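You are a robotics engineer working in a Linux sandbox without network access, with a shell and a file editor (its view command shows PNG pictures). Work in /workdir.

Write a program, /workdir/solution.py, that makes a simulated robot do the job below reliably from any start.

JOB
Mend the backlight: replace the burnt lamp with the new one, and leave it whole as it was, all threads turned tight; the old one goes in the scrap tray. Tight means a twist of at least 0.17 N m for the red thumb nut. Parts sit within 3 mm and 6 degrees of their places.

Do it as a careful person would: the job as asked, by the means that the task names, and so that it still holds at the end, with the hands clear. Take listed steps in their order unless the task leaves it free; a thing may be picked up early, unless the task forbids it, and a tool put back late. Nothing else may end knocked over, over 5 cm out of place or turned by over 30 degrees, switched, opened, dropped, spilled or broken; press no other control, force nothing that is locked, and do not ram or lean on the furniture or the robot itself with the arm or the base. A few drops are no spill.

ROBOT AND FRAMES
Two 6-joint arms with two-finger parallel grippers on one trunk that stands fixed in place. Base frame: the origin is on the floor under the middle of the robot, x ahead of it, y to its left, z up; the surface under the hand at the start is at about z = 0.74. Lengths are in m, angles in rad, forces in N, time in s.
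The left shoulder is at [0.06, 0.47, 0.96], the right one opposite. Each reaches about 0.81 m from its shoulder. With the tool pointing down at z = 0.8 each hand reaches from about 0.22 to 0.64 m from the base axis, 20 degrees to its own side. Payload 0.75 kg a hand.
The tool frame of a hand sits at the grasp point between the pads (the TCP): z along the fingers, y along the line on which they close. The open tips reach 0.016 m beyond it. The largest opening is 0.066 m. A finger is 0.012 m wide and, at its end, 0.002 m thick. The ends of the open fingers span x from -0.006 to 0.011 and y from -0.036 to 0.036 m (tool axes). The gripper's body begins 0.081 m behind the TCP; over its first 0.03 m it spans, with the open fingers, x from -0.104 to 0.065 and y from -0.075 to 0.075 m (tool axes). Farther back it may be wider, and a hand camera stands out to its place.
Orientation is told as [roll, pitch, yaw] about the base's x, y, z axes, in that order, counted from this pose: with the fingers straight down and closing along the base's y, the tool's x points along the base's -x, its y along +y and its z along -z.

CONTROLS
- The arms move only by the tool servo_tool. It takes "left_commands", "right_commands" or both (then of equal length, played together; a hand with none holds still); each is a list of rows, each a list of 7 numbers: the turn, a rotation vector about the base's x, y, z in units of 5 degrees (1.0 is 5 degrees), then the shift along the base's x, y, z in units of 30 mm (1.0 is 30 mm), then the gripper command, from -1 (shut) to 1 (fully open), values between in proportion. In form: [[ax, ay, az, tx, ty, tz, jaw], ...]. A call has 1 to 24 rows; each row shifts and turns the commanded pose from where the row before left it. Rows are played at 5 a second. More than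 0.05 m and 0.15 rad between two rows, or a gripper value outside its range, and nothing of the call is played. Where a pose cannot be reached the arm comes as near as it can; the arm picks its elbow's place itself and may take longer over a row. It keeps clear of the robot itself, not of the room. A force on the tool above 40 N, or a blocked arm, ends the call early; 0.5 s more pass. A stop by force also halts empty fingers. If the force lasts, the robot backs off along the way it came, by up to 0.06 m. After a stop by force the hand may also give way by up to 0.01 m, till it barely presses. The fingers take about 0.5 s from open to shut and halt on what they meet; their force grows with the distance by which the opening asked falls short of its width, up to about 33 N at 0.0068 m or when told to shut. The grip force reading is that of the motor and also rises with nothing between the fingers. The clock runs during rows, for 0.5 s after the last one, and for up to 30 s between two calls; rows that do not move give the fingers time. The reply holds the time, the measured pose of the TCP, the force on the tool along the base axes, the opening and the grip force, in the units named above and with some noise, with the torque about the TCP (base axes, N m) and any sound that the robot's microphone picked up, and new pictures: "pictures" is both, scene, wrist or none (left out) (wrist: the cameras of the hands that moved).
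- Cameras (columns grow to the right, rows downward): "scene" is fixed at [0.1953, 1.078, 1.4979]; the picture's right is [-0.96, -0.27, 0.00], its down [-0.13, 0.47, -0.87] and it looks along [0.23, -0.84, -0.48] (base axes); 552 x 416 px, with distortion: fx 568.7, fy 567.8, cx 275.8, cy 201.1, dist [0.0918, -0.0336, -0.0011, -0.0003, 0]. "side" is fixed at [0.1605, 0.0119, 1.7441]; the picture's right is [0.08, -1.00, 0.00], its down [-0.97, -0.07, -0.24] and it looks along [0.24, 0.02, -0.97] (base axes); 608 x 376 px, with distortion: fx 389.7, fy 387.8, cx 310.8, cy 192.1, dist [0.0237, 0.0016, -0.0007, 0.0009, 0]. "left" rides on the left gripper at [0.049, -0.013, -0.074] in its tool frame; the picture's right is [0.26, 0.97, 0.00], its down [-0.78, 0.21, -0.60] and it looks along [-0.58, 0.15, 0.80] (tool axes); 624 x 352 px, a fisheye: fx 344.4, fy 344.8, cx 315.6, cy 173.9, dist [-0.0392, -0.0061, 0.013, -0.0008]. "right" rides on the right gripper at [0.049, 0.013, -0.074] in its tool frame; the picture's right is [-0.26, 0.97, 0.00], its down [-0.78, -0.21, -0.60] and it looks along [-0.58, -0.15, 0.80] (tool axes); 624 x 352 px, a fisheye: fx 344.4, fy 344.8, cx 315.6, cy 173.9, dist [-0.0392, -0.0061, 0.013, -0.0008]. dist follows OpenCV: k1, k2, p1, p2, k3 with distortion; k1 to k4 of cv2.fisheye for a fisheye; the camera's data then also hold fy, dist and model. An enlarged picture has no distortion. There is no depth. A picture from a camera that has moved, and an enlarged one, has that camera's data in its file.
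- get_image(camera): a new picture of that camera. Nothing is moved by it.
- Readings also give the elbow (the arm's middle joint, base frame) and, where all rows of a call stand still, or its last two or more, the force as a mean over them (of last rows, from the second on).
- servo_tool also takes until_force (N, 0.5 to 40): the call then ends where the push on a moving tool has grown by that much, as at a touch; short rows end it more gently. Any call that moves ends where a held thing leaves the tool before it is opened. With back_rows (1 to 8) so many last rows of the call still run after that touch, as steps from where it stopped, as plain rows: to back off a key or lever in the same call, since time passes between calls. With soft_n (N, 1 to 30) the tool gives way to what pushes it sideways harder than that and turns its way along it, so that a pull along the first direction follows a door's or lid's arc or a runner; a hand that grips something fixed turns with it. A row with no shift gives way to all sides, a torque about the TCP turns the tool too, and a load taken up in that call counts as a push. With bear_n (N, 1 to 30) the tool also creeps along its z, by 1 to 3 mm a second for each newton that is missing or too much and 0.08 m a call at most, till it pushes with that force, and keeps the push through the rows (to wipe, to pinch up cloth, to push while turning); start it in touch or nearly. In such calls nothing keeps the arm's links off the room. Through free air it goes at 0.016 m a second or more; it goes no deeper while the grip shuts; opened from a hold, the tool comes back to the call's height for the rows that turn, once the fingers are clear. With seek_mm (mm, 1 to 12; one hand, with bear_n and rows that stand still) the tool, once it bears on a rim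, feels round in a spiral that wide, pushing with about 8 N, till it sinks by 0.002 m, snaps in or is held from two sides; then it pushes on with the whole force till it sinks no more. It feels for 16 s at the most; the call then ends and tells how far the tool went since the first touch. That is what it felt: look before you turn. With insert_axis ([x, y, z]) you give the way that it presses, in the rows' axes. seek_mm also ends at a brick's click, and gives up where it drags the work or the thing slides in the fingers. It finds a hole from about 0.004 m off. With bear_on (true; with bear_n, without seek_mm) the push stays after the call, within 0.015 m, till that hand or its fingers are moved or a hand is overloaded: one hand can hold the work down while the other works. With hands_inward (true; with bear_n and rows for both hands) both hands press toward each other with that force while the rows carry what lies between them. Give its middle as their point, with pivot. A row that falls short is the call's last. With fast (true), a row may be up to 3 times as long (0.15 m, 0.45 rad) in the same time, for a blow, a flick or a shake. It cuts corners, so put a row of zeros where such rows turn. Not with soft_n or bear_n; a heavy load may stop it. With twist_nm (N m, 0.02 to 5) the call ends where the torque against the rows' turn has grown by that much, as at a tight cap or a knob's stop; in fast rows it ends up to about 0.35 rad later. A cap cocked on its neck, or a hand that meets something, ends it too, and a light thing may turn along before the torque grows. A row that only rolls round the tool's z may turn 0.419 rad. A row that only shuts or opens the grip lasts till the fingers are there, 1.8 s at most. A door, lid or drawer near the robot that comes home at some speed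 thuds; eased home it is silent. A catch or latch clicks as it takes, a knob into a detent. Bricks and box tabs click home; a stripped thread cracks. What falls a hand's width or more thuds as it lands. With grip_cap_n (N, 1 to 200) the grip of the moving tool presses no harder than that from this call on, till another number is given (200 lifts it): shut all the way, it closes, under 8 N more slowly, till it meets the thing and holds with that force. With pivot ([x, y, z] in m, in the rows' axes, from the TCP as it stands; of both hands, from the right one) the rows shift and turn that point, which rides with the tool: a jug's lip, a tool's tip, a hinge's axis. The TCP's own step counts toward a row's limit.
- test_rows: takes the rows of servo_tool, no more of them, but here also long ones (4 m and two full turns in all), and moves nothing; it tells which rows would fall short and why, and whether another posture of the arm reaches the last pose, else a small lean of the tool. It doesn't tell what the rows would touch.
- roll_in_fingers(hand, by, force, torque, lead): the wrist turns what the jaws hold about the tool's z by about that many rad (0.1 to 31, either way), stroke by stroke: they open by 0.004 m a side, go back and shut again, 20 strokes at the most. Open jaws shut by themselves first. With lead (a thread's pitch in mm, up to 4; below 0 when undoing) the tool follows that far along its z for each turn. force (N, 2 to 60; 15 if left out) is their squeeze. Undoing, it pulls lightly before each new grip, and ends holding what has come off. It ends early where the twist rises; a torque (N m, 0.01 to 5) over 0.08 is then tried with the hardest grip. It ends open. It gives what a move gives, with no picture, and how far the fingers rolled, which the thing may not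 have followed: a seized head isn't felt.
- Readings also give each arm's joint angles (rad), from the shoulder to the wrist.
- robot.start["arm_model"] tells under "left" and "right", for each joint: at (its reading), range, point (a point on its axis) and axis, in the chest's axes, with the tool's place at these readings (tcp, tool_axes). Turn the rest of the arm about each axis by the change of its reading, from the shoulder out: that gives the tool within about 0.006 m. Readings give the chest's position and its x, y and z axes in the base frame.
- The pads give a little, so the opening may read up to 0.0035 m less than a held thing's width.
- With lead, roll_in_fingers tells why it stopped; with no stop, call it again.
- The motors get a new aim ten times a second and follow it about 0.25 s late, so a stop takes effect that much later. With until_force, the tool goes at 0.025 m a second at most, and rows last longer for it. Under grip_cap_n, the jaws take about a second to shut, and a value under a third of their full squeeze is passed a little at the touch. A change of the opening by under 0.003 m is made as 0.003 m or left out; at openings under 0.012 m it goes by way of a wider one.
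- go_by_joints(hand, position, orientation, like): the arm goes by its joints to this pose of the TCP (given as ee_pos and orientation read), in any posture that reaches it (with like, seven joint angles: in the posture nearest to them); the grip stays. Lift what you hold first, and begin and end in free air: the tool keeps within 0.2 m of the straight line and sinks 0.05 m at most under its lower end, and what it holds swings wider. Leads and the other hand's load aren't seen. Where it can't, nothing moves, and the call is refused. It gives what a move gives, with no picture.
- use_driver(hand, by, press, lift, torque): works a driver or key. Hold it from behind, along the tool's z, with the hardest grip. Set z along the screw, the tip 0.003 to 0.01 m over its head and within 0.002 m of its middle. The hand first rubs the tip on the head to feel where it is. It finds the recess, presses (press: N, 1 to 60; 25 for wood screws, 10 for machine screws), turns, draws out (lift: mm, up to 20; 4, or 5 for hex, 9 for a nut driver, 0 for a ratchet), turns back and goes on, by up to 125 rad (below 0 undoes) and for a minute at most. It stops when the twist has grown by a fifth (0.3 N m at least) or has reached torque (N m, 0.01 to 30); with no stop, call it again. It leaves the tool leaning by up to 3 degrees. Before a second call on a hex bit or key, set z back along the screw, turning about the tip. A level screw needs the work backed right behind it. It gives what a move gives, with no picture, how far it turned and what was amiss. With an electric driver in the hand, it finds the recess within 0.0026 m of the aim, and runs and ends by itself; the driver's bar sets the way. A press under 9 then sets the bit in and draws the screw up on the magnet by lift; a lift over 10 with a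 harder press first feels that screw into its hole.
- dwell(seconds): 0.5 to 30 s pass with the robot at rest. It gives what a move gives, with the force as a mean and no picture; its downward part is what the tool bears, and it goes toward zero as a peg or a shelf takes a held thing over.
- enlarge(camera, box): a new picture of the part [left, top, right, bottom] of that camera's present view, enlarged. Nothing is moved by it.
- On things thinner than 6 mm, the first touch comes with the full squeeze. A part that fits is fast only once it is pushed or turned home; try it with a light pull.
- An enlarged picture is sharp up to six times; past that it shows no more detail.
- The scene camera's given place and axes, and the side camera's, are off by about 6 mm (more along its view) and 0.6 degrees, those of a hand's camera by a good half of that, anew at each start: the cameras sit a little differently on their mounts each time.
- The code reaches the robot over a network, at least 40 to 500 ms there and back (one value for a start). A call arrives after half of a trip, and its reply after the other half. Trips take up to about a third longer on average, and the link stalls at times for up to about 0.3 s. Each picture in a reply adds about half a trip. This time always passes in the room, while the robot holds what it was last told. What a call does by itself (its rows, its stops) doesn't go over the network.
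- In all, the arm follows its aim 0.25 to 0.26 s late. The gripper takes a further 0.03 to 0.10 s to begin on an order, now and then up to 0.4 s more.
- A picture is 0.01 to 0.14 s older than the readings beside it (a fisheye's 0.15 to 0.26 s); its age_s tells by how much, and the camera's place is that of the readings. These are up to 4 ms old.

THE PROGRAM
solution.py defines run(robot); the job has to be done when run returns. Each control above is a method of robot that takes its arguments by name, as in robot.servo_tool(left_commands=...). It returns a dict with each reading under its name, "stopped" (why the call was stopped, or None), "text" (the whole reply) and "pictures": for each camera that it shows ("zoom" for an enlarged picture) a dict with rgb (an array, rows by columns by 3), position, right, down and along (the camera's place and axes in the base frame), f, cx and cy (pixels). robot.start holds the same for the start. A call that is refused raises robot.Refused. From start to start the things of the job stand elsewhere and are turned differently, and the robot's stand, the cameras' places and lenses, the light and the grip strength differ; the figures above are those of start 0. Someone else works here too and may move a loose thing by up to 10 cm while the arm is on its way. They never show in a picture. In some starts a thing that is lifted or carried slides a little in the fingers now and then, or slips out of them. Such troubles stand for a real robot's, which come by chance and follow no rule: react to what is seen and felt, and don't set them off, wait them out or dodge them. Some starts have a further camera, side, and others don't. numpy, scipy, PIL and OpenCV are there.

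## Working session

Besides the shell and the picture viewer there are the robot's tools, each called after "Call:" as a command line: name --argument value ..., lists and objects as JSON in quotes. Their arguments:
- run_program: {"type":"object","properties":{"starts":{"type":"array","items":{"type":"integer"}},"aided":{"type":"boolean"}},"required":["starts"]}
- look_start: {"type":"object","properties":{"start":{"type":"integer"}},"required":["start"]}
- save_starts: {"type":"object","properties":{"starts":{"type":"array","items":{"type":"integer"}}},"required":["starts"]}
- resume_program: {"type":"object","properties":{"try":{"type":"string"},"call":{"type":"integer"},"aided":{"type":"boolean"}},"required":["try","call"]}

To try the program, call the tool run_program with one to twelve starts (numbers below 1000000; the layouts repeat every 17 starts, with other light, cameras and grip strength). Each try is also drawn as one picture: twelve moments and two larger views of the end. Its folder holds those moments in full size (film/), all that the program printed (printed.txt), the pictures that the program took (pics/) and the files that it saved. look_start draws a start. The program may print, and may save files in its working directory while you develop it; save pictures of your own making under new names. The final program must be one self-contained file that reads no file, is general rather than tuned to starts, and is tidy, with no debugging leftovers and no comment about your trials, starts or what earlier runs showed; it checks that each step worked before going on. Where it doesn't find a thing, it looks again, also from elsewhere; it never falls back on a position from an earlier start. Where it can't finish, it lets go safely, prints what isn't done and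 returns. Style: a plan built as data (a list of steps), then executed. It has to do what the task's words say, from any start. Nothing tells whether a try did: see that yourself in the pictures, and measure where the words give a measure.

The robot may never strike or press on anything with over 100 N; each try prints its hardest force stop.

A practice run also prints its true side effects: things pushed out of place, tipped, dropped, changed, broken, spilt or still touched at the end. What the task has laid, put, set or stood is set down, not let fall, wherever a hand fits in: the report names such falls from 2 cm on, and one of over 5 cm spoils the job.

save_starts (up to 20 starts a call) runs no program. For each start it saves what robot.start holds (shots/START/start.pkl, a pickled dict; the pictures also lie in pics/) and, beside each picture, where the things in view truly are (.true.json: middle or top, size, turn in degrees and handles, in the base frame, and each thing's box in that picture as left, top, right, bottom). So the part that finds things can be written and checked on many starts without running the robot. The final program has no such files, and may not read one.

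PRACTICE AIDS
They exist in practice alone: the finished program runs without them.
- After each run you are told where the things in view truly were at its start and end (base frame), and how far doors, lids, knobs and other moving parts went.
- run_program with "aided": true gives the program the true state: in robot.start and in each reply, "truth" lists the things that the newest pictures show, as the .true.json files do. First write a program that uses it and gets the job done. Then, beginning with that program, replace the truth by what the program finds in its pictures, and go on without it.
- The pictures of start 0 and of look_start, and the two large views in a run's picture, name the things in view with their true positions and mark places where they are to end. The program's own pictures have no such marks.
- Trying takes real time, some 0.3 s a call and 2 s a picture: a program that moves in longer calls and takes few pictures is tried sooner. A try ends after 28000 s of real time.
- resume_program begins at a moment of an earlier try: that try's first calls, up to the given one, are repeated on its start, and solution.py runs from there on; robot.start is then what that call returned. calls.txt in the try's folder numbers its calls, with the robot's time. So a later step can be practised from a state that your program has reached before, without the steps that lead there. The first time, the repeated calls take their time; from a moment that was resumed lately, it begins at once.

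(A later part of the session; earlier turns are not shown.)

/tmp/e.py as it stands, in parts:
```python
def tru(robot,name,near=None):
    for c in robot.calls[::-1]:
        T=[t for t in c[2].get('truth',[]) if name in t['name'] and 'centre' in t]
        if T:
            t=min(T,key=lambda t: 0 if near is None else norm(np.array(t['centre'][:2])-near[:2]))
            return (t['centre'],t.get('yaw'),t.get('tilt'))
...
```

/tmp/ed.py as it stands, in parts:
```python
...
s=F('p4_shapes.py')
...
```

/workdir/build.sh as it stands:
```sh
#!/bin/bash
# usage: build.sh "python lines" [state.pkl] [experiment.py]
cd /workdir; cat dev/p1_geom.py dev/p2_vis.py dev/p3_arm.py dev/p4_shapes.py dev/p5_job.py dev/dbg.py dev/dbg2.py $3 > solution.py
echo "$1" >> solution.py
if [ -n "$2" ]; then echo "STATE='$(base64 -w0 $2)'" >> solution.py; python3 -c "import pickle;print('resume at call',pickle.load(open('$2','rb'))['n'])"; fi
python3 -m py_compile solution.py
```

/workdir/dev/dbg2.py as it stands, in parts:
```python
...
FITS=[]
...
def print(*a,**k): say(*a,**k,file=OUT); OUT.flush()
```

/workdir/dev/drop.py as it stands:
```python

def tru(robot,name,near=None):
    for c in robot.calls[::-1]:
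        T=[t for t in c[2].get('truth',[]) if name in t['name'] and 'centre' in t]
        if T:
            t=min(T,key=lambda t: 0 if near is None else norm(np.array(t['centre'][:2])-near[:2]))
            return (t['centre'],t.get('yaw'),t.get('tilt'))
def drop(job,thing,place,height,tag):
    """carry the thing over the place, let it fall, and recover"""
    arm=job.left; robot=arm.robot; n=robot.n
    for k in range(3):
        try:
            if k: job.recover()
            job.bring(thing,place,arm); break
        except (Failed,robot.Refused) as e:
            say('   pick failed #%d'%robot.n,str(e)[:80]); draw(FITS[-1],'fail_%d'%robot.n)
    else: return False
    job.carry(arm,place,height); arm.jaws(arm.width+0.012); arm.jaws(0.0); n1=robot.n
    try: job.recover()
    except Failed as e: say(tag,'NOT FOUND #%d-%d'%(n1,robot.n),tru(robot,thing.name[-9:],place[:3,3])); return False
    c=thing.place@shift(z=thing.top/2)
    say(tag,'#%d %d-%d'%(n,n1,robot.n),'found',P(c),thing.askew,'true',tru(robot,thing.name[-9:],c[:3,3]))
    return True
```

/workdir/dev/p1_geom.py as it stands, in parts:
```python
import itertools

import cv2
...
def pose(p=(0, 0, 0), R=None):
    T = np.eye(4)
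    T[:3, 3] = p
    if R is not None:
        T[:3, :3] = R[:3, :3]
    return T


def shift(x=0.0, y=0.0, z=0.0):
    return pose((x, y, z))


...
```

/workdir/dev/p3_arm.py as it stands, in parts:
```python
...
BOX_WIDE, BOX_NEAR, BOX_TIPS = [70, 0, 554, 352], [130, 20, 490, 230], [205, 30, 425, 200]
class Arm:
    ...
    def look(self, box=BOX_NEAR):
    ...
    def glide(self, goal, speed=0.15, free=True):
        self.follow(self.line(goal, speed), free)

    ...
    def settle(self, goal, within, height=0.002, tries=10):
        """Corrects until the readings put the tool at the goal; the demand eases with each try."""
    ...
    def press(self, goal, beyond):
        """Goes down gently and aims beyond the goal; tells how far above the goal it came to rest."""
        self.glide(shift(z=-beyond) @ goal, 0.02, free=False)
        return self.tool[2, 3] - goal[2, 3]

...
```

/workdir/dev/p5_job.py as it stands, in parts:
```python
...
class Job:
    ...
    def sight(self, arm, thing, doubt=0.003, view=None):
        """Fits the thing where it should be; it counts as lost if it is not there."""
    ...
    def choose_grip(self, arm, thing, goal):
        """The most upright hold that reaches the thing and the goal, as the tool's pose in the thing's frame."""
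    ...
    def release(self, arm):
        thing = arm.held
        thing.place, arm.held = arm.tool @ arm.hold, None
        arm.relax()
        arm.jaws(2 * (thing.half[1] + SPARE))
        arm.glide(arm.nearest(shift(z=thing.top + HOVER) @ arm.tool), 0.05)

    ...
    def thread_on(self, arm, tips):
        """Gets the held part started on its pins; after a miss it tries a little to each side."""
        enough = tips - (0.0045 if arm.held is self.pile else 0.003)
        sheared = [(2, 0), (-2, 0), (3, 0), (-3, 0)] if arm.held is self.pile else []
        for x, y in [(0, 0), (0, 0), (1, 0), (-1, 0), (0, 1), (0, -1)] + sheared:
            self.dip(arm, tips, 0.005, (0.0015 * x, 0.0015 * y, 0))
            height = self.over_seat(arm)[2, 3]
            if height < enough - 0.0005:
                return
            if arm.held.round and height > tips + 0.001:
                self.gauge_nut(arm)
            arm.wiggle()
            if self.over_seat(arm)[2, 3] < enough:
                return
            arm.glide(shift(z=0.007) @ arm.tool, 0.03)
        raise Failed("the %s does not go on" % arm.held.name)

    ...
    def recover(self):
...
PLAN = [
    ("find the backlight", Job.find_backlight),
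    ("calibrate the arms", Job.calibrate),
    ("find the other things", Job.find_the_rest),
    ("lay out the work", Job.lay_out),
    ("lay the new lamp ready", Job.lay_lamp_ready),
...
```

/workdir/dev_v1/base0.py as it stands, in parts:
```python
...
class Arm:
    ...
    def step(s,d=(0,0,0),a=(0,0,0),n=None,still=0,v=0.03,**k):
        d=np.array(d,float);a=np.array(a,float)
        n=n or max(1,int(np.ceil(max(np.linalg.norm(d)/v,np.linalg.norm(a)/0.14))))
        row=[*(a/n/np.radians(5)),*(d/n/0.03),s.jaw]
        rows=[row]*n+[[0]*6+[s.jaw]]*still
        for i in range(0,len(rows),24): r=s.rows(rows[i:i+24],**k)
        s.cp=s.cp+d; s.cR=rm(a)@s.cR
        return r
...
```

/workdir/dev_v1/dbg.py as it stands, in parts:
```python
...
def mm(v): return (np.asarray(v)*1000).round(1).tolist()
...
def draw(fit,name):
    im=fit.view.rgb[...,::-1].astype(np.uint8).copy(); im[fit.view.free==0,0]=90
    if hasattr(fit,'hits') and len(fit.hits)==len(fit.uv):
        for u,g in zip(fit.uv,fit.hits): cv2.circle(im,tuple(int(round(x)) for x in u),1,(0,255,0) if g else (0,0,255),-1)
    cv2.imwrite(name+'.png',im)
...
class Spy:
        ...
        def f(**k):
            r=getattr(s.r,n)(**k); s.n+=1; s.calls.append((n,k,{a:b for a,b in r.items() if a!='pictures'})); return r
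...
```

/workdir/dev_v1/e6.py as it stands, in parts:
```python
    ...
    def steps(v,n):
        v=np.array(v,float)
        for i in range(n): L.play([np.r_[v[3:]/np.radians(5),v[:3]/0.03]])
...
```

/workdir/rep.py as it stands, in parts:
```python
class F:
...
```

```bash
cd /workdir; cat > dev/pilex.py <<'E'

def layers(job,tag):
    job.left.look(BOX_WIDE); out=[]
    for n in ('reflector','diffuser','opal','field frame'):
        t=tru(job.left.robot,n); out.append('%s %s %s'%(mm(t[0]),t[1],t[2]))
    say(tag,'#%d'%job.left.robot.n,' | '.join(out))
def do(job,step,*a,tries=4):
    robot=job.left.robot; print('== #%d'%robot.n,step.__name__)
    for k in range(tries):
        try:
            if k: job.recover()
            step(job,*a); return True
        except Exception as e:
            print('  !! #%d'%robot.n,repr(e)[:300],'at',[(f.name,f.lineno) for f in traceback.extract_tb(sys.exc_info()[2])][1:])
            say('!!','#%d'%robot.n,str(e)[:110])
            if FITS: draw(FITS[-1],'fail_%d'%robot.n)
    say('GAVE UP'); return False
HIGH=[]
_grip=Job.grip
def _g(s,arm,thing,grip):
    if thing is s.pile and HIGH:
        h=HIGH.pop(); _grip(s,arm,thing,shift(z=h)@grip); arm.hold=shift(z=-h)@arm.hold
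    else: _grip(s,arm,thing,grip)
Job.grip=_g
def shear(job,h,dx,yaw=0):
    """moves the layers above h along the pile"""
    arm,pile=job.left,job.pile
    grip=shift(z=h)@job.choose_grip(arm,pile,pile.place); _grip(job,arm,pile,grip)
    T=arm.tool; arm.glide(shift(z=0.006)@T,0.03); goal=pose(pile.place[:3,0]*dx)@T
    arm.glide(shift(z=0.006)@goal,0.03); arm.settle(shift(z=0.006)@goal,0.0006); arm.press(goal,0.003); job.release(arm); job.sight(arm,pile)
E
cat > dev/e25.py <<'E'
def experiment(job):
    layers(job,'start')
    HIGH.append(0.033)
    if not do(job,Job.refit_pile): return
    layers(job,'refit after frame only')
    HIGH.append(0.025)
    if not do(job,Job.take_off_pile): return
    layers(job,'off after pane only')
    shear(job,0.033,0.004); layers(job,'sheared')
    if not do(job,Job.refit_pile): return
    layers(job,'refit sheared')
E
cat dev/drop.py dev/pilex.py dev/e25.py > /tmp/e.py; ./build.sh "VERBOSE=2" runs/045_start25/state_11.pkl /tmp/e.py
```

```text
resume at call 445
```

Call:
resume_program --try "045_start25" --call 445 --aided true

```text
start 25: the program ran to its end; ended at 1234 s after 521 calls; force stops 0; side effects: lb base was pushed out of place; picture: runs/046_start25/film.png
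truly, at the start (base frame, m): new lamp middle [0.326, -0.227, 0.753], turned 42.0 degrees; white reflector middle [0.475, 0.04, 0.774], turned -90.0 degrees; blue diffuser frame middle [0.475, 0.04, 0.788], turned -90.0 degrees; opal pane middle [0.475, 0.04, 0.796], turned -90.0 degrees; wooden field frame middle [0.475, 0.04, 0.806], turned -90.0 degrees; red thumb nut middle [0.475, 0.108, 0.819], turned -90.0 degrees; red thumb nut middle [0.475, -0.028, 0.819], turned -90.0 degrees; scrap tray top [0.52, -0.195, 0.752], turned 90.0 degrees; repair kit board middle [0.45, 0.04, 0.748], turned -90.0 degrees; backlight base middle [0.475, 0.04, 0.786], turned -90.0 degrees; scrap tray middle [0.52, -0.195, 0.76], turned -90.0 degrees; backlight leaflet middle [0.755, 0.02, 0.873], turned -78.0 degrees
truly, at the end (base frame, m): new lamp middle [0.381, 0.113, 0.769], turned -92.0 degrees; white reflector middle [0.38, 0.113, 0.774], turned -91.0 degrees; blue diffuser frame middle [0.38, 0.113, 0.788], turned -91.0 degrees; opal pane middle [0.38, 0.113, 0.796], turned -91.0 degrees; wooden field frame middle [0.38, 0.113, 0.806], turned -91.0 degrees; red thumb nut middle [0.368, 0.355, 0.755], turned -25.0 degrees; red thumb nut middle [0.308, 0.074, 0.755], turned -47.0 degrees; burnt lamp middle [0.522, -0.194, 0.757], turned -90.0 degrees; scrap tray top [0.52, -0.195, 0.752], turned 90.0 degrees; backlight base middle [0.38, 0.114, 0.786], turned -91.0 degrees; repair kit board middle [0.45, 0.04, 0.748], turned -90.0 degrees; scrap tray middle [0.52, -0.195, 0.76], turned -90.0 degrees; backlight leaflet middle [0.755, 0.02, 0.873], turned -78.0 degrees
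start #446 [484.0, 269.0, 766.0] -91.0 0 | [484.0, 269.0, 780.0] -90.0 0 | [484.0, 269.0, 788.0] -90.0 0 | [484.0, 269.0, 798.0] -90.0 0
!! #464 the pile of frames has sunk in the fingers
refit after frame only #527 [380.0, 114.0, 774.0] -91.0 0 | [380.0, 114.0, 788.0] -91.0 0 | [380.0, 114.0, 796.0] -91.0 0 | [380.0, 115.0, 806.0] -91.0 0
!! #542 the pile of frames has sunk in the fingers
!! #566 the pile of frames has slipped
off after pane only #607 [485.0, 268.0, 766.0] -90.0 0 | [485.0, 268.0, 780.0] -90.0 0 | [485.0, 268.0, 788.0] -90.0 0 | [485.0, 268.0, 798.0] -90.0 0
sheared #627 [485.0, 268.0, 766.0] -90.0 0 | [485.0, 268.0, 780.0] -90.0 0 | [485.0, 268.0, 788.0] -90.0 0 | [487.0, 263.0, 798.0] -90.0 0
refit sheared #966 [380.0, 113.0, 774.0] -91.0 0 | [380.0, 113.0, 788.0] -91.0 0 | [380.0, 113.0, 796.0] -91.0 0 | [380.0, 113.0, 806.0] -91.0 0
```

```bash
cd /workdir; cut -c1-200 runs/046_start25/log.txt | grep -v "sight l backlight" | head -230
```

```text
== #446 refit_pile
   #453 sight l pile of frames (477.5 252.2 755.9|-91.4 t0.1) 1.0 233
   #457 sight l pile of frames (477.6 252.0 755.8|-91.4 t0.1) 0.99 225
   #464 in hand pile of frames [0.2, -0.1, -32.9] [-0.13, 0.01, 0.17] 1.0 215 w 0.0548
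  !! #464 Failed('the pile of frames has sunk in the fingers') at [('refit_pile', 1414), ('pick', 1202), ('lift', 1155)]
   #467 in hand pile of frames [-0.0, -0.0, -0.0] [-0.11, 0.01, 0.02] 0.98 210 w 0.0548
   #468 press pile of frames from [-1.1, -0.1, -15.8] to [-1.4, -0.6, 0.6] [-0.03, 0.24, -0.03] F [-2.7  0.9 10.4]
   #473 sight l pile of frames (478.0 254.2 756.4|-91.4 t0.0) 1.0 231
   #483 sight l pile of frames (477.9 254.4 756.0|-91.4 t0.1) 0.98 227
   #487 sight l pile of frames (478.2 254.4 755.7|-91.4 t0.1) 1.0 220
   #494 in hand pile of frames [0.3, -0.1, 0.4] [0.16, -0.19, 0.15] 0.92 168 w 0.055
   #498 in hand pile of frames [-0.0, 0.0, -0.0] [0.1, 0.06, -0.01] 0.87 159 w 0.055
   #503 in hand pile of frames [0.0, 0.0, -0.0] [0.04, -0.0, -0.0] 0.87 159 w 0.055
   #509 over seat [-2.8, -0.4, 51.4] hold [3.0, 0.0, 22.2]
   #510 press pile of frames from [0.1, -2.5, -19.3] to [-0.5, -1.5, -0.6] [-0.34, -0.25, -0.01] F [-0.7  2.1  2.8]
   #512 in hand pile of frames [0.0, 0.0, 0.0] [0.03, -0.13, 0.01] 0.92 167 w 0.055
   #512 over seat [-1.8, 0.1, 32.4] hold [3.0, 0.0, 22.2]
   #513 press pile of frames from [-0.2, -1.7, -8.3] to [-0.8, -1.5, 0.3] [-0.33, -0.09, -0.04] F [-0.7  1.2  3.3]
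   #515 in hand pile of frames [0.0, 0.0, 0.0] [0.0, -0.02, 0.0] 0.97 177 w 0.055
   #515 over seat [-2.0, 0.4, 23.8] hold [3.0, 0.0, 22.1]
   #516 press pile of frames from [-0.4, -1.8, -7.8] to [-0.4, -1.3, -0.5] [-0.4, 0.02, -0.0] F [0.6 2.1 2.2]
   #518 in hand pile of frames [0.1, 0.0, 0.1] [-0.1, -0.09, 0.05] 0.92 167 w 0.055
   #518 over seat [-1.9, 0.3, 16.6] hold [2.9, 0.1, 22.1]
   #519 press pile of frames from [-0.4, -1.7, -10.6] to [-0.1, -1.8, 1.6] [-0.37, -0.14, -0.04] F [-0.6  2.7  0.6]
   #520 press pile of frames from [-0.1, -1.8, -4.4] to [-0.7, -1.3, 0.1] [-0.22, 0.03, -0.01] F [-3.2  4.8 10.9]
   #525 sight l pile of frames (373.2 98.3 764.2|-92.2 t0.1) 1.0 231
== #527 take_off_pile
   #542 in hand pile of frames [0.3, -0.1, -25.2] [-0.29, 0.28, -0.52] 0.96 204 w 0.0552
  !! #542 Failed('the pile of frames has sunk in the fingers') at [('take_off_pile', 1339), ('pick', 1202), ('lift', 1155)]
   #545 in hand pile of frames [-0.0, -0.1, -0.0] [-0.08, 0.02, -0.02] 0.96 205 w 0.0552
   #551 in hand pile of frames [-0.0, -0.0, 0.0] [-0.04, 0.0, 0.0] 0.93 199 w 0.0552
   #553 over seat [-2.5, -1.8, 50.2] hold [3.8, -0.2, 47.0]
   #554 press pile of frames from [0.9, -1.7, -18.1] to [-1.4, 1.1, -1.5] [0.17, 0.24, 0.0] F [ 1.8 -1.5  2.4]
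   #556 in hand pile of frames [-0.5, -0.1, 0.1] [-0.14, -0.12, -0.01] 0.97 205 w 0.0552
   #556 over seat [0.2, 0.9, 33.7] hold [4.3, -0.3, 46.9]
   #557 press pile of frames from [-0.8, 0.1, -9.7] to [-1.3, 0.7, -6.4] [0.26, 0.11, -0.08] F [-0.6  1.6 11.8]
   #559 in hand pile of frames [-0.0, -0.0, 0.0] [-0.05, 0.08, 0.01] 0.98 208 w 0.0552
   #559 over seat [0.4, 1.1, 30.4] hold [4.3, -0.3, 46.9]
  !! #566 Failed('the pile of frames has slipped') at [('recover', 1520), ('let_go', 1511), ('put_back_pile', 1497), ('lower_on_studs', 1427), ('thread_on', 1377), ('dip', 1365), ('check_hold', 1161)]
   #595 in hand pile of frames [0.3, 0.2, -0.1] [-0.16, 0.23, -0.24] 0.83 151 w 0.055
   #600 in hand pile of frames [-0.0, -0.0, 0.0] [-0.05, 0.01, 0.01] 0.95 172 w 0.055
   #601 press pile of frames from [-1.0, 0.7, -14.7] to [-1.6, 0.8, 0.7] [0.0, 0.23, 0.05] F [ 1.1 -0.1 10. ]
   #606 sight l pile of frames (478.8 250.8 756.1|-91.1 t0.1) 0.98 225
   #610 sight l pile of frames (478.9 251.0 756.2|-91.1 t0.1) 1.0 231
   #614 sight l pile of frames (478.8 250.9 755.8|-91.1 t0.1) 0.99 222
   #621 press pile of frames from [-0.1, 0.5, -5.8] to [-1.2, 0.6, 0.3] [0.0, 0.41, 0.09] F [ 0.4 -0.6  6.7]
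   #626 sight l pile of frames (480.0 245.8 756.3|-91.3 t0.0) 1.0 231
== #627 refit_pile
   #635 sight l pile of frames (480.2 246.0 755.8|-91.2 t0.1) 0.98 227
   #639 sight l pile of frames (480.3 245.9 755.6|-91.2 t0.1) 1.0 224
   #648 in hand pile of frames [0.3, 1.0, 0.0] [-0.39, 0.1, 0.72] 0.98 180 w 0.055
   #653 in hand pile of frames [0.0, 0.0, 0.0] [0.01, -0.0, 0.01] 0.96 176 w 0.055
   #659 in hand pile of frames [-0.0, 0.0, -0.0] [0.06, -0.0, -0.01] 0.89 164 w 0.055
   #661 over seat [0.7, 0.9, 59.2] hold [3.3, 1.0, 21.8]
   #662 over seat [1.6, 1.6, 58.9] hold [3.3, 1.0, 21.8]
   #665 in hand pile of frames [-0.0, -0.0, 0.1] [-0.0, -0.12, -0.03] 0.91 168 w 0.055
   #673 in hand pile of frames [-0.0, 0.0, 0.0] [0.01, 0.01, -0.0] 0.91 168 w 0.055
   #676 over seat [0.8, 0.7, 59.1] hold [3.3, 1.0, 21.8]
   #677 over seat [1.5, 1.7, 59.1] hold [3.3, 1.0, 21.8]
   #680 in hand pile of frames [0.1, 0.0, 0.1] [0.01, -0.33, -0.04] 0.93 171 w 0.055
   #694 in hand pile of frames [-0.0, -0.0, 0.0] [0.0, 0.11, -0.01] 0.92 168 w 0.055
   #705 over seat [-0.8, 0.1, 59.0] hold [3.2, 1.0, 21.7]
   #706 over seat [0.3, 1.0, 58.9] hold [3.2, 1.0, 21.7]
   #709 in hand pile of frames [0.0, 0.0, 0.1] [0.02, -0.13, -0.02] 0.93 170 w 0.055
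   #712 in hand pile of frames [0.0, 0.0, -0.0] [0.01, 0.0, -0.01] 0.9 165 w 0.055
   #717 over seat [1.6, -0.4, 58.9] hold [3.2, 1.0, 21.6]
   #718 over seat [2.2, 0.6, 59.1] hold [3.2, 1.0, 21.6]
   #721 in hand pile of frames [0.1, 0.1, 0.1] [0.02, -0.42, -0.07] 0.95 172 w 0.055
   #731 in hand pile of frames [0.0, -0.0, -0.0] [0.01, -0.01, -0.01] 0.91 164 w 0.055
   #739 over seat [-0.5, 1.7, 58.9] hold [3.2, 1.1, 21.6]
   #740 over seat [0.4, 2.9, 59.2] hold [3.2, 1.1, 21.6]
   #743 in hand pile of frames [0.1, 0.0, 0.0] [0.05, -0.5, -0.04] 0.93 169 w 0.055
   #750 in hand pile of frames [0.0, -0.0, 0.0] [-0.03, -0.02, 0.0] 0.95 172 w 0.055
   #757 over seat [0.4, -1.9, 59.2] hold [3.1, 1.1, 21.5]
   #758 over seat [1.7, -0.5, 59.0] hold [3.1, 1.1, 21.5]
   #761 in hand pile of frames [-0.0, 0.1, 0.1] [0.0, -0.05, 0.08] 0.96 175 w 0.055
   #765 in hand pile of frames [-0.0, 0.0, -0.0] [0.04, 0.0, 0.0] 0.97 176 w 0.055
   #773 over seat [-2.9, 0.1, 59.1] hold [3.1, 1.2, 21.4]
   #774 over seat [-1.6, 1.1, 59.0] hold [3.1, 1.2, 21.4]
   #777 in hand pile of frames [0.0, 0.0, 0.1] [0.04, -0.18, -0.01] 0.96 174 w 0.055
   #781 in hand pile of frames [-0.0, -0.0, -0.0] [-0.02, 0.01, -0.01] 0.91 165 w 0.055
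   #783 over seat [3.9, 0.5, 58.6] hold [3.1, 1.2, 21.4]
   #784 over seat [4.5, 1.4, 50.5] hold [3.1, 1.2, 21.4]
   #785 press pile of frames from [-1.2, 4.7, -18.4] to [-1.7, 5.1, -4.2] [0.48, 0.47, -0.41] F [ 2.2 -4.4  6.8]
   #787 in hand pile of frames [1.3, 0.1, 0.1] [0.02, -3.59, -0.25] 0.95 172 w 0.055
   #787 over seat [6.3, 1.9, 36.1] hold [1.8, 1.3, 21.2]
   #794 in hand pile of frames [0.1, -1.8, 0.2] [0.0, 0.06, -0.0] 1.0 204 w 0.0553
   #798 in hand pile of frames [-0.0, -0.2, 0.0] [-0.32, 0.02, -0.01] 1.0 204 w 0.0553
   #810 over seat [0.8, 0.3, 39.2] hold [1.0, -0.7, 40.5]
   #811 over seat [1.3, 0.9, 38.9] hold [1.0, -0.7, 40.5]
   #814 in hand pile of frames [0.1, -0.1, 0.1] [-0.14, -0.12, -0.0] 1.0 204 w 0.0553
   #821 in hand pile of frames [-0.0, -0.0, 0.0] [-0.05, 0.0, 0.0] 1.0 204 w 0.0553
   #832 over seat [0.4, 0.5, 39.1] hold [0.9, -0.8, 40.5]
   #833 over seat [1.1, 1.0, 39.0] hold [0.9, -0.8, 40.5]
   #836 in hand pile of frames [0.1, -0.0, 0.0] [-0.01, -0.17, -0.0] 1.0 204 w 0.0553
   #850 in hand pile of frames [-0.0, -0.0, 0.0] [-0.01, 0.06, 0.0] 1.0 204 w 0.0553
   #855 over seat [-1.3, -0.2, 39.2] hold [0.9, -0.8, 40.4]
   #856 over seat [-0.3, 0.9, 39.1] hold [0.9, -0.8, 40.4]
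   #859 in hand pile of frames [0.1, -0.0, 0.1] [-0.0, -0.16, -0.0] 1.0 204 w 0.0553
   #867 in hand pile of frames [0.0, -0.0, -0.0] [-0.01, -0.0, 0.0] 1.0 204 w 0.0553
   #870 over seat [1.4, -0.1, 38.9] hold [0.8, -0.8, 40.3]
   #871 over seat [2.2, 0.8, 39.3] hold [0.8, -0.8, 40.3]
   #874 in hand pile of frames [0.2, 0.0, 0.1] [0.01, -0.4, -0.0] 1.0 204 w 0.0553
   #882 in hand pile of frames [0.0, 0.0, -0.0] [0.02, -0.01, 0.0] 1.0 204 w 0.0553
   #885 over seat [-0.3, 1.6, 39.0] hold [0.6, -0.8, 40.2]
   #886 over seat [0.4, 2.7, 39.1] hold [0.6, -0.8, 40.2]
   #889 in hand pile of frames [0.2, -0.0, 0.1] [-0.0, -0.42, -0.01] 1.0 205 w 0.0553
   #897 in hand pile of frames [-0.0, 0.0, -0.0] [0.0, -0.0, 0.0] 1.0 205 w 0.0553
   #899 over seat [0.3, -1.0, 39.2] hold [0.4, -0.8, 40.1]
   #900 over seat [0.7, -0.3, 38.9] hold [0.4, -0.8, 40.1]
   #903 in hand pile of frames [0.1, 0.0, 0.1] [0.02, -0.15, 0.0] 1.0 205 w 0.0553
   #908 in hand pile of frames [0.0, 0.0, -0.0] [0.01, -0.0, -0.0] 1.0 205 w 0.0553
   #910 over seat [-3.1, 0.2, 39.1] hold [0.3, -0.8, 40.1]
   #911 over seat [-2.8, 0.7, 39.0] hold [0.3, -0.8, 40.1]
   #914 in hand pile of frames [0.2, 0.0, 0.0] [0.01, -0.3, 0.0] 1.0 205 w 0.0553
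   #922 in hand pile of frames [0.0, 0.0, -0.0] [0.0, -0.0, 0.0] 1.0 205 w 0.0553
   #930 over seat [5.1, -0.2, 35.9] hold [0.1, -0.8, 40.0]
   #931 over seat [5.0, -0.2, 30.3] hold [0.1, -0.8, 40.0]
   #932 press pile of frames from [0.2, 5.2, -6.3] to [-0.1, 5.2, -2.8] [0.7, 0.42, 0.14] F [  8.1 -11.3  -1.9]
   #934 in hand pile of frames [1.2, -0.0, 1.0] [0.08, -2.42, 0.14] 0.98 199 w 0.0553
   #934 over seat [6.4, 0.1, 28.0] hold [-1.0, -0.8, 38.9]
   #935 press pile of frames from [0.4, 4.4, -12.2] to [0.3, 4.8, -2.9] [1.02, 0.46, -0.33] F [-2.9  2.7  0.8]
   #937 in hand pile of frames [-0.7, 0.2, 4.8] [-0.48, 1.0, -0.23] 1.0 198 w 0.0553
   #937 over seat [4.6, 0.0, 23.7] hold [0.5, -0.5, 34.3]
   #944 in hand pile of frames [1.0, -0.2, 1.1] [-0.16, -0.17, -0.2] 1.0 215 w 0.055
   #949 in hand pile of frames [-0.0, 0.1, 0.1] [0.11, 0.06, -0.0] 1.0 215 w 0.055
   #957 over seat [-0.4, 0.1, 17.0] hold [-2.9, -0.6, 51.6]
   #958 press pile of frames from [-0.3, -0.1, -11.0] to [-0.5, 0.6, -1.2] [-0.05, -0.1, 0.23] F [ 0.9 -0.8  2.4]
   #959 press pile of frames from [-0.5, 0.6, -7.2] to [-0.8, 1.2, -0.8] [0.07, -0.04, 0.19] F [0.2 0.5 6.2]
   #964 sight l pile of frames (373.2 97.2 764.2|-92.3 t0.1) 1.0 242
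```

```bash
cd /workdir; grep -n "options" dev/p3_arm.py dev/p5_job.py | grep -v "options.append\|min(options)\|if options\|options = "; ls runs | head -20; ls view pics | head -30
```

```text
dev/p3_arm.py:201:    def play(self, rows, **options):
dev/p3_arm.py:205:            self._read(self.robot.servo_tool(**{self.side + "_commands": rows[first:first + 24]}, **options))
dev/p3_arm.py:210:    def rest(self, rows=1, **options):
dev/p3_arm.py:211:        self.play(np.zeros((rows, 6)), **options)
dev/p3_arm.py:213:    def jaws(self, opening, **options):
dev/p3_arm.py:215:        self.rest(3, **options)
dev/p3_arm.py:217:    def drive(self, commands, **options):
dev/p3_arm.py:226:        self.play(rows, **options)
dev/p3_arm.py:228:    def follow(self, path, free=True, **options):
dev/p3_arm.py:237:        self.drive(commands, **options)
dev/p3_arm.py:350:    def roll(self, to, **options):
dev/p3_arm.py:353:        self.drive([np.r_[self.command[:5], angle] for angle in angles], **options)
dev/p3_arm.py:373:    def nudge(self, step, **options):
dev/p3_arm.py:375:        self.drive([self.command + np.linalg.solve(self._chain(self.command)[1], step)], **options)
002_start2
004_start2
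005_start19
005_start2
006_start5
007_start2
008_start2
009_start2
010_start2
011_start2
012_start2
013_start2
014_start2
015_start2
016_start2
017_start2
018_start2
019_start2
020_start2
021_start2
pics:

view:
c0.png
c1.png
c10.png
c2.png
c3.png
c4.png
c5.png
c6.png
c7.png
c8.png
c9.png
d0.png
d1.png
d2.png
d3.png
d4.png
d5.png
leaf.png
m.png
scene.png
side.png
wr.png
```

View /workdir/runs/046_start25/film.png

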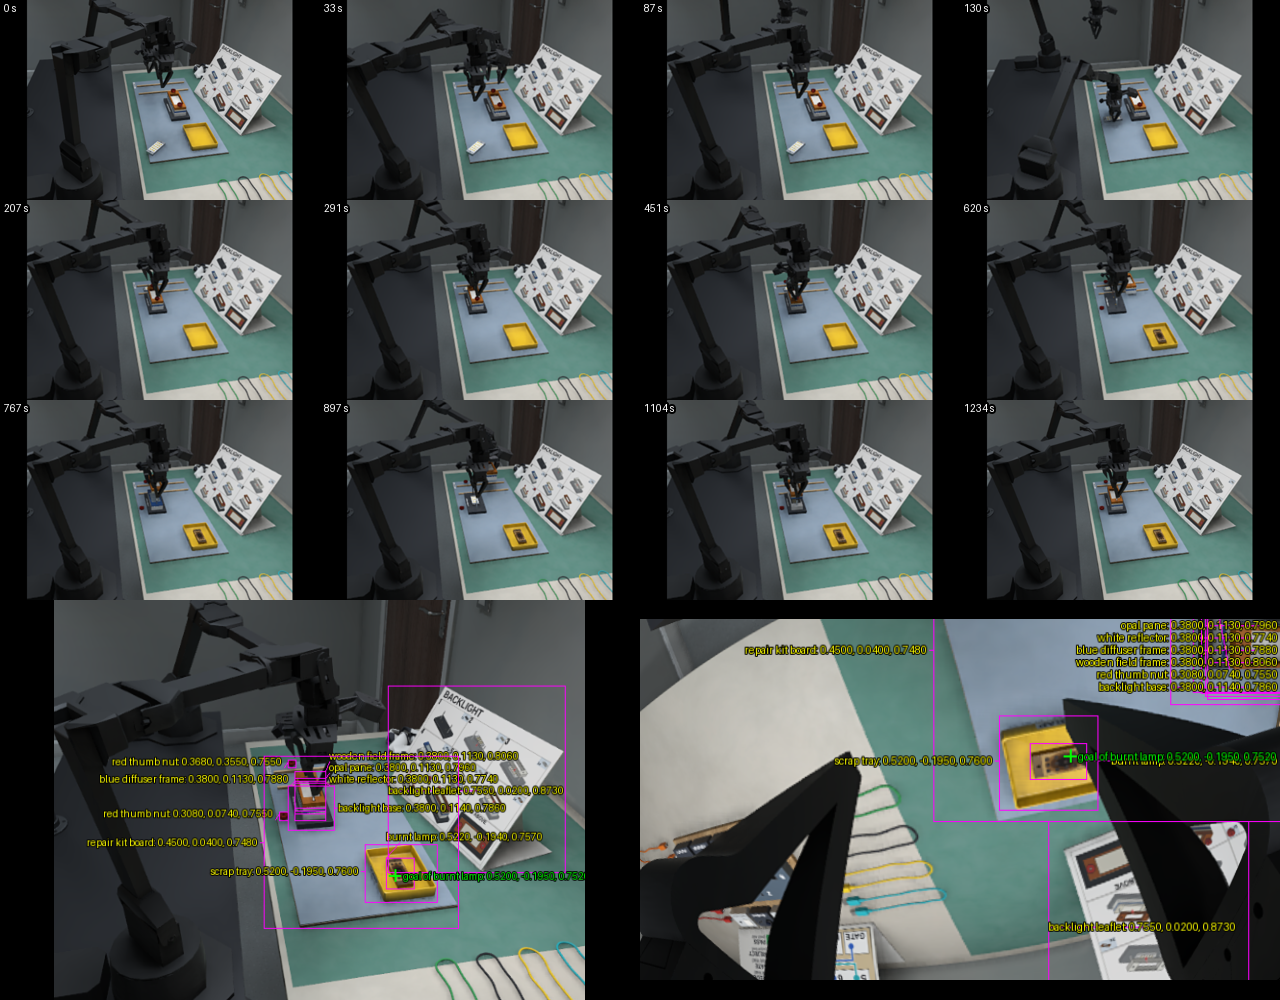

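View /workdir/view/leaf.png

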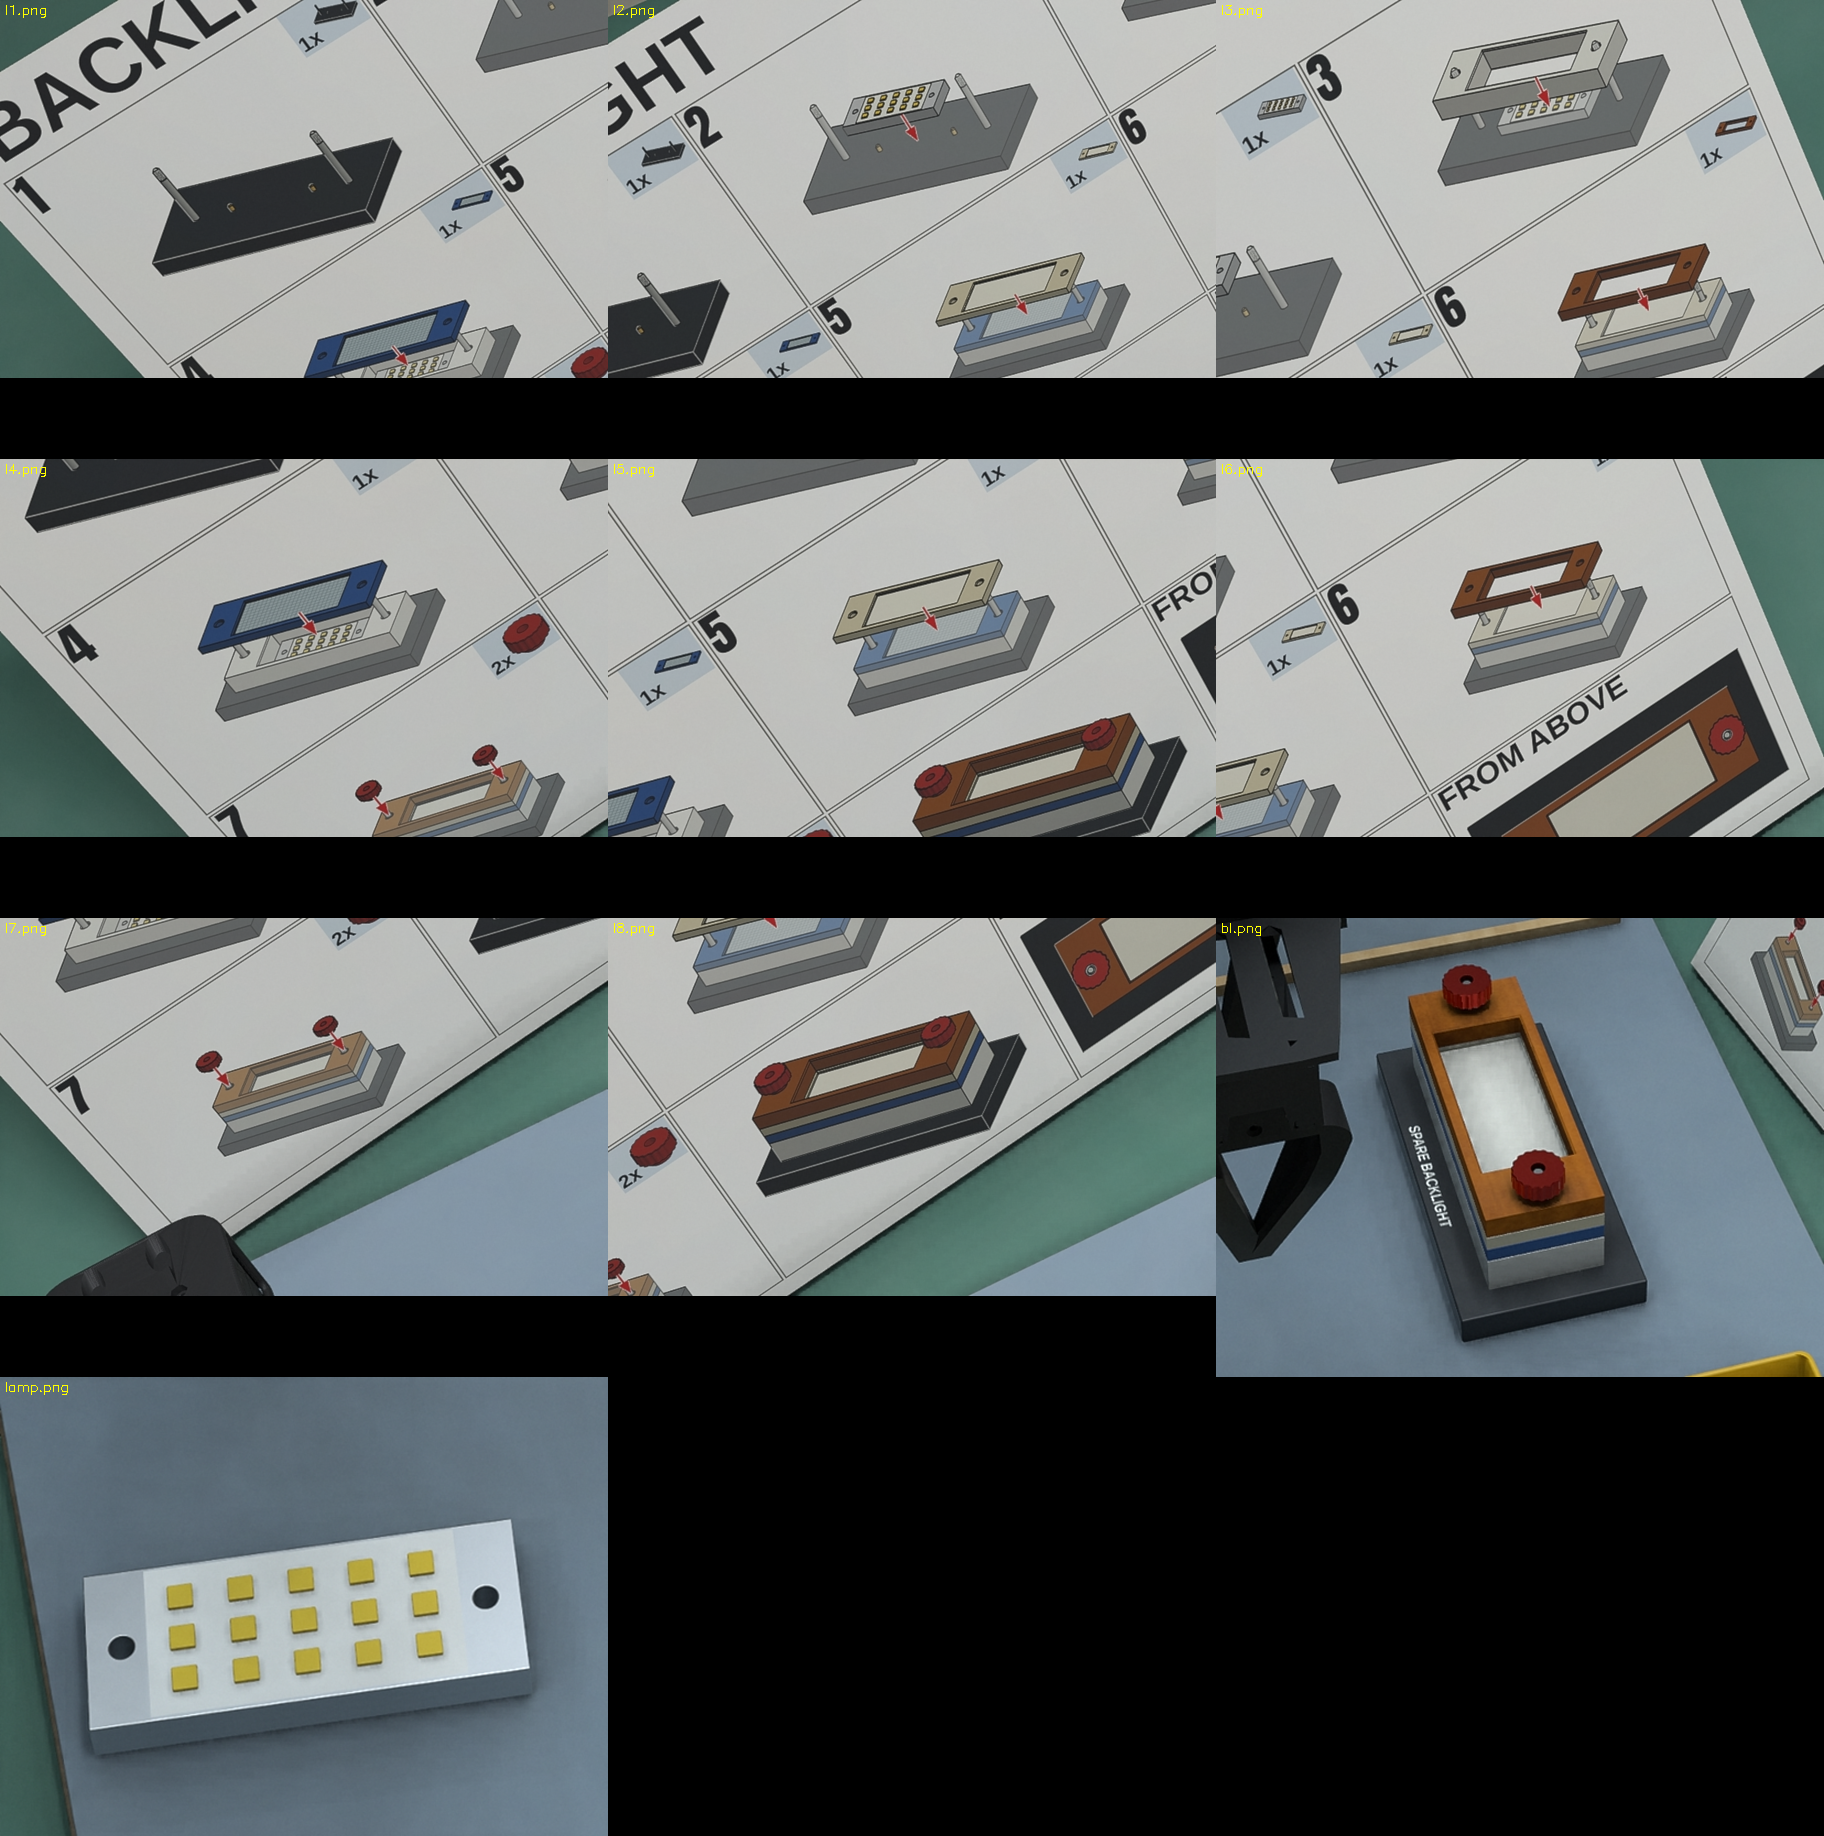

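```bash
cd /workdir; python3 - <<'E'
from rep import F
import re
f=F('p3_arm.py')
f.s=f.s.replace(', **options)',')'); open(f.p,'w').write(f.s)
g=F('p5_job.py')
g('''        sheared = [(2, 0), (-2, 0), (3, 0), (-3, 0)] if arm.held is self.pile else []
        for x, y in [(0, 0), (0, 0), (1, 0), (-1, 0), (0, 1), (0, -1)] + sheared:
''','''        sheared = [(2, 0), (-2, 0), (3, 0), (-3, 0)] if arm.held is self.pile else []
        for x, y in [(0, 0), (0, 0), (1, 0), (-1, 0)] + sheared + [(0, 1), (0, -1)]:
''')
h=F('p1_geom.py')
h('import itertools\n','''"""Mends the backlight: takes off its thumb nuts and frames, swaps the lamp and builds it up again.

Every place comes from outlines fitted in the hand cameras' pictures, which also calibrate the arms.
PLAN, at the end, lists the steps.
"""
import itertools
''')
E
grep -n "self.robot.servo_tool" dev/p3_arm.py; ./build.sh "VERBOSE=1; TRIES=5"
```

```text
205:            self._read(self.robot.servo_tool(**{self.side + "_commands": rows[first:first + 24]}))
```

Call:
run_program --starts '[28,31,32,33]' --aided true

```text
start 28: the program ran to its end; ended at 1046 s after 892 calls; force stops 0; side effects: none; picture: runs/047_start28/film.png
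truly, at the start (base frame, m): new lamp middle [0.337, -0.189, 0.753], turned 40.0 degrees; white reflector middle [0.475, 0.14, 0.774], turned -90.0 degrees; blue diffuser frame middle [0.475, 0.14, 0.788], turned -90.0 degrees; opal pane middle [0.475, 0.14, 0.796], turned -90.0 degrees; wooden field frame middle [0.475, 0.14, 0.806], turned -90.0 degrees; red thumb nut middle [0.475, 0.208, 0.819], turned -90.0 degrees; red thumb nut middle [0.475, 0.072, 0.819], turned -90.0 degrees; scrap tray top [0.52, -0.095, 0.752], turned 90.0 degrees; scrap tray middle [0.52, -0.095, 0.76], turned -90.0 degrees; backlight base middle [0.475, 0.14, 0.786], turned -90.0 degrees; repair kit board middle [0.45, 0.14, 0.748], turned -90.0 degrees
truly, at the end (base frame, m): new lamp middle [0.475, 0.143, 0.769], turned -90.0 degrees; white reflector middle [0.475, 0.143, 0.774], turned -90.0 degrees; blue diffuser frame middle [0.475, 0.143, 0.788], turned -90.0 degrees; opal pane middle [0.475, 0.143, 0.796], turned -90.0 degrees; wooden field frame middle [0.475, 0.143, 0.806], turned -90.0 degrees; red thumb nut middle [0.475, 0.211, 0.819], turned -76.0 degrees; red thumb nut middle [0.475, 0.075, 0.819], turned -105.0 degrees; burnt lamp middle [0.522, -0.095, 0.757], turned -90.0 degrees; scrap tray top [0.52, -0.095, 0.752], turned 90.0 degrees; backlight base middle [0.475, 0.143, 0.786], turned -90.0 degrees; repair kit board middle [0.45, 0.14, 0.748], turned -90.0 degrees; scrap tray middle [0.52, -0.095, 0.76], turned -90.0 degrees
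done #892

start 31: the program ran to its end; ended at 1111 s after 962 calls; force stops 0; side effects: none; picture: runs/047_start31/film.png
truly, at the start (base frame, m): new lamp middle [0.327, -0.275, 0.753], turned -17.0 degrees; white reflector middle [0.475, 0.04, 0.774], turned -90.0 degrees; blue diffuser frame middle [0.475, 0.04, 0.788], turned -90.0 degrees; opal pane middle [0.475, 0.04, 0.796], turned -90.0 degrees; wooden field frame middle [0.475, 0.04, 0.806], turned -90.0 degrees; red thumb nut middle [0.475, 0.108, 0.819], turned -90.0 degrees; red thumb nut middle [0.475, -0.028, 0.819], turned -90.0 degrees; scrap tray top [0.495, -0.178, 0.752], turned 150.0 degrees; repair kit board middle [0.45, 0.04, 0.748], turned -90.0 degrees; backlight base middle [0.475, 0.04, 0.786], turned -90.0 degrees; scrap tray middle [0.495, -0.178, 0.76], turned -30.0 degrees; backlight leaflet middle [0.725, 0.013, 0.873], turned -89.0 degrees
truly, at the end (base frame, m): new lamp middle [0.473, 0.038, 0.769], turned -90.0 degrees; white reflector middle [0.473, 0.038, 0.774], turned -90.0 degrees; blue diffuser frame middle [0.473, 0.038, 0.788], turned -90.0 degrees; opal pane middle [0.473, 0.038, 0.796], turned -90.0 degrees; wooden field frame middle [0.473, 0.038, 0.806], turned -90.0 degrees; red thumb nut middle [0.473, 0.106, 0.819], turned -52.0 degrees; red thumb nut middle [0.473, -0.03, 0.819], turned -86.0 degrees; burnt lamp middle [0.496, -0.176, 0.757], turned 150.0 degrees; scrap tray top [0.495, -0.178, 0.752], turned 149.0 degrees; scrap tray middle [0.495, -0.178, 0.76], turned -31.0 degrees; repair kit board middle [0.45, 0.04, 0.748], turned -90.0 degrees; backlight base middle [0.473, 0.038, 0.786], turned -90.0 degrees
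done #962

start 32: the program ran to its end; ended at 1068 s after 841 calls; force stops 0; side effects: none; picture: runs/047_start32/film.png
truly, at the start (base frame, m): new lamp middle [0.295, -0.266, 0.753], turned -40.0 degrees; white reflector middle [0.425, 0.04, 0.774], turned -90.0 degrees; blue diffuser frame middle [0.425, 0.04, 0.788], turned -90.0 degrees; opal pane middle [0.425, 0.04, 0.796], turned -90.0 degrees; wooden field frame middle [0.425, 0.04, 0.806], turned -90.0 degrees; red thumb nut middle [0.425, 0.108, 0.819], turned -90.0 degrees; red thumb nut middle [0.425, -0.028, 0.819], turned -90.0 degrees; scrap tray top [0.47, -0.195, 0.752], turned 90.0 degrees; backlight base middle [0.425, 0.04, 0.786], turned -90.0 degrees; repair kit board middle [0.4, 0.04, 0.748], turned -90.0 degrees; scrap tray middle [0.47, -0.195, 0.76], turned -90.0 degrees; backlight leaflet middle [0.691, 0.036, 0.873], turned -87.0 degrees
truly, at the end (base frame, m): new lamp middle [0.425, 0.041, 0.769], turned -90.0 degrees; white reflector middle [0.425, 0.04, 0.774], turned -90.0 degrees; blue diffuser frame middle [0.425, 0.04, 0.788], turned -90.0 degrees; opal pane middle [0.425, 0.04, 0.796], turned -90.0 degrees; wooden field frame middle [0.425, 0.04, 0.806], turned -90.0 degrees; red thumb nut middle [0.425, 0.109, 0.819], turned -49.0 degrees; red thumb nut middle [0.425, -0.027, 0.819], turned -102.0 degrees; burnt lamp middle [0.472, -0.195, 0.757], turned -91.0 degrees; scrap tray top [0.47, -0.195, 0.752], turned 90.0 degrees; scrap tray middle [0.47, -0.195, 0.76], turned -90.0 degrees; backlight base middle [0.425, 0.041, 0.786], turned -90.0 degrees; repair kit board middle [0.4, 0.04, 0.748], turned -90.0 degrees
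done #841

start 33: the program ran to its end; ended at 1284 s after 969 calls; force stops 0; side effects: none; picture: runs/047_start33/film.png
truly, at the start (base frame, m): new lamp middle [0.318, -0.047, 0.753], turned 64.0 degrees; white reflector middle [0.475, 0.04, 0.774], turned -90.0 degrees; blue diffuser frame middle [0.475, 0.04, 0.788], turned -90.0 degrees; opal pane middle [0.475, 0.04, 0.796], turned -90.0 degrees; wooden field frame middle [0.475, 0.04, 0.806], turned -90.0 degrees; red thumb nut middle [0.475, 0.108, 0.819], turned -90.0 degrees; red thumb nut middle [0.475, -0.028, 0.819], turned -90.0 degrees; scrap tray top [0.454, -0.184, 0.752], turned -128.0 degrees; backlight base middle [0.475, 0.04, 0.786], turned -90.0 degrees; repair kit board middle [0.45, 0.04, 0.748], turned -90.0 degrees; scrap tray middle [0.454, -0.184, 0.76], turned 52.0 degrees
truly, at the end (base frame, m): new lamp middle [0.474, 0.041, 0.769], turned 90.0 degrees; white reflector middle [0.474, 0.04, 0.774], turned -90.0 degrees; blue diffuser frame middle [0.474, 0.04, 0.788], turned -90.0 degrees; opal pane middle [0.474, 0.04, 0.796], turned -90.0 degrees; wooden field frame middle [0.474, 0.04, 0.806], turned -90.0 degrees; red thumb nut middle [0.473, 0.109, 0.819], turned -85.0 degrees; red thumb nut middle [0.474, -0.027, 0.819], turned -162.0 degrees; burnt lamp middle [0.457, -0.181, 0.757], turned -128.0 degrees; scrap tray top [0.454, -0.184, 0.752], turned -128.0 degrees; scrap tray middle [0.454, -0.184, 0.76], turned 52.0 degrees; repair kit board middle [0.45, 0.04, 0.748], turned -90.0 degrees; backlight base middle [0.474, 0.041, 0.786], turned -90.0 degrees
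done #969
```

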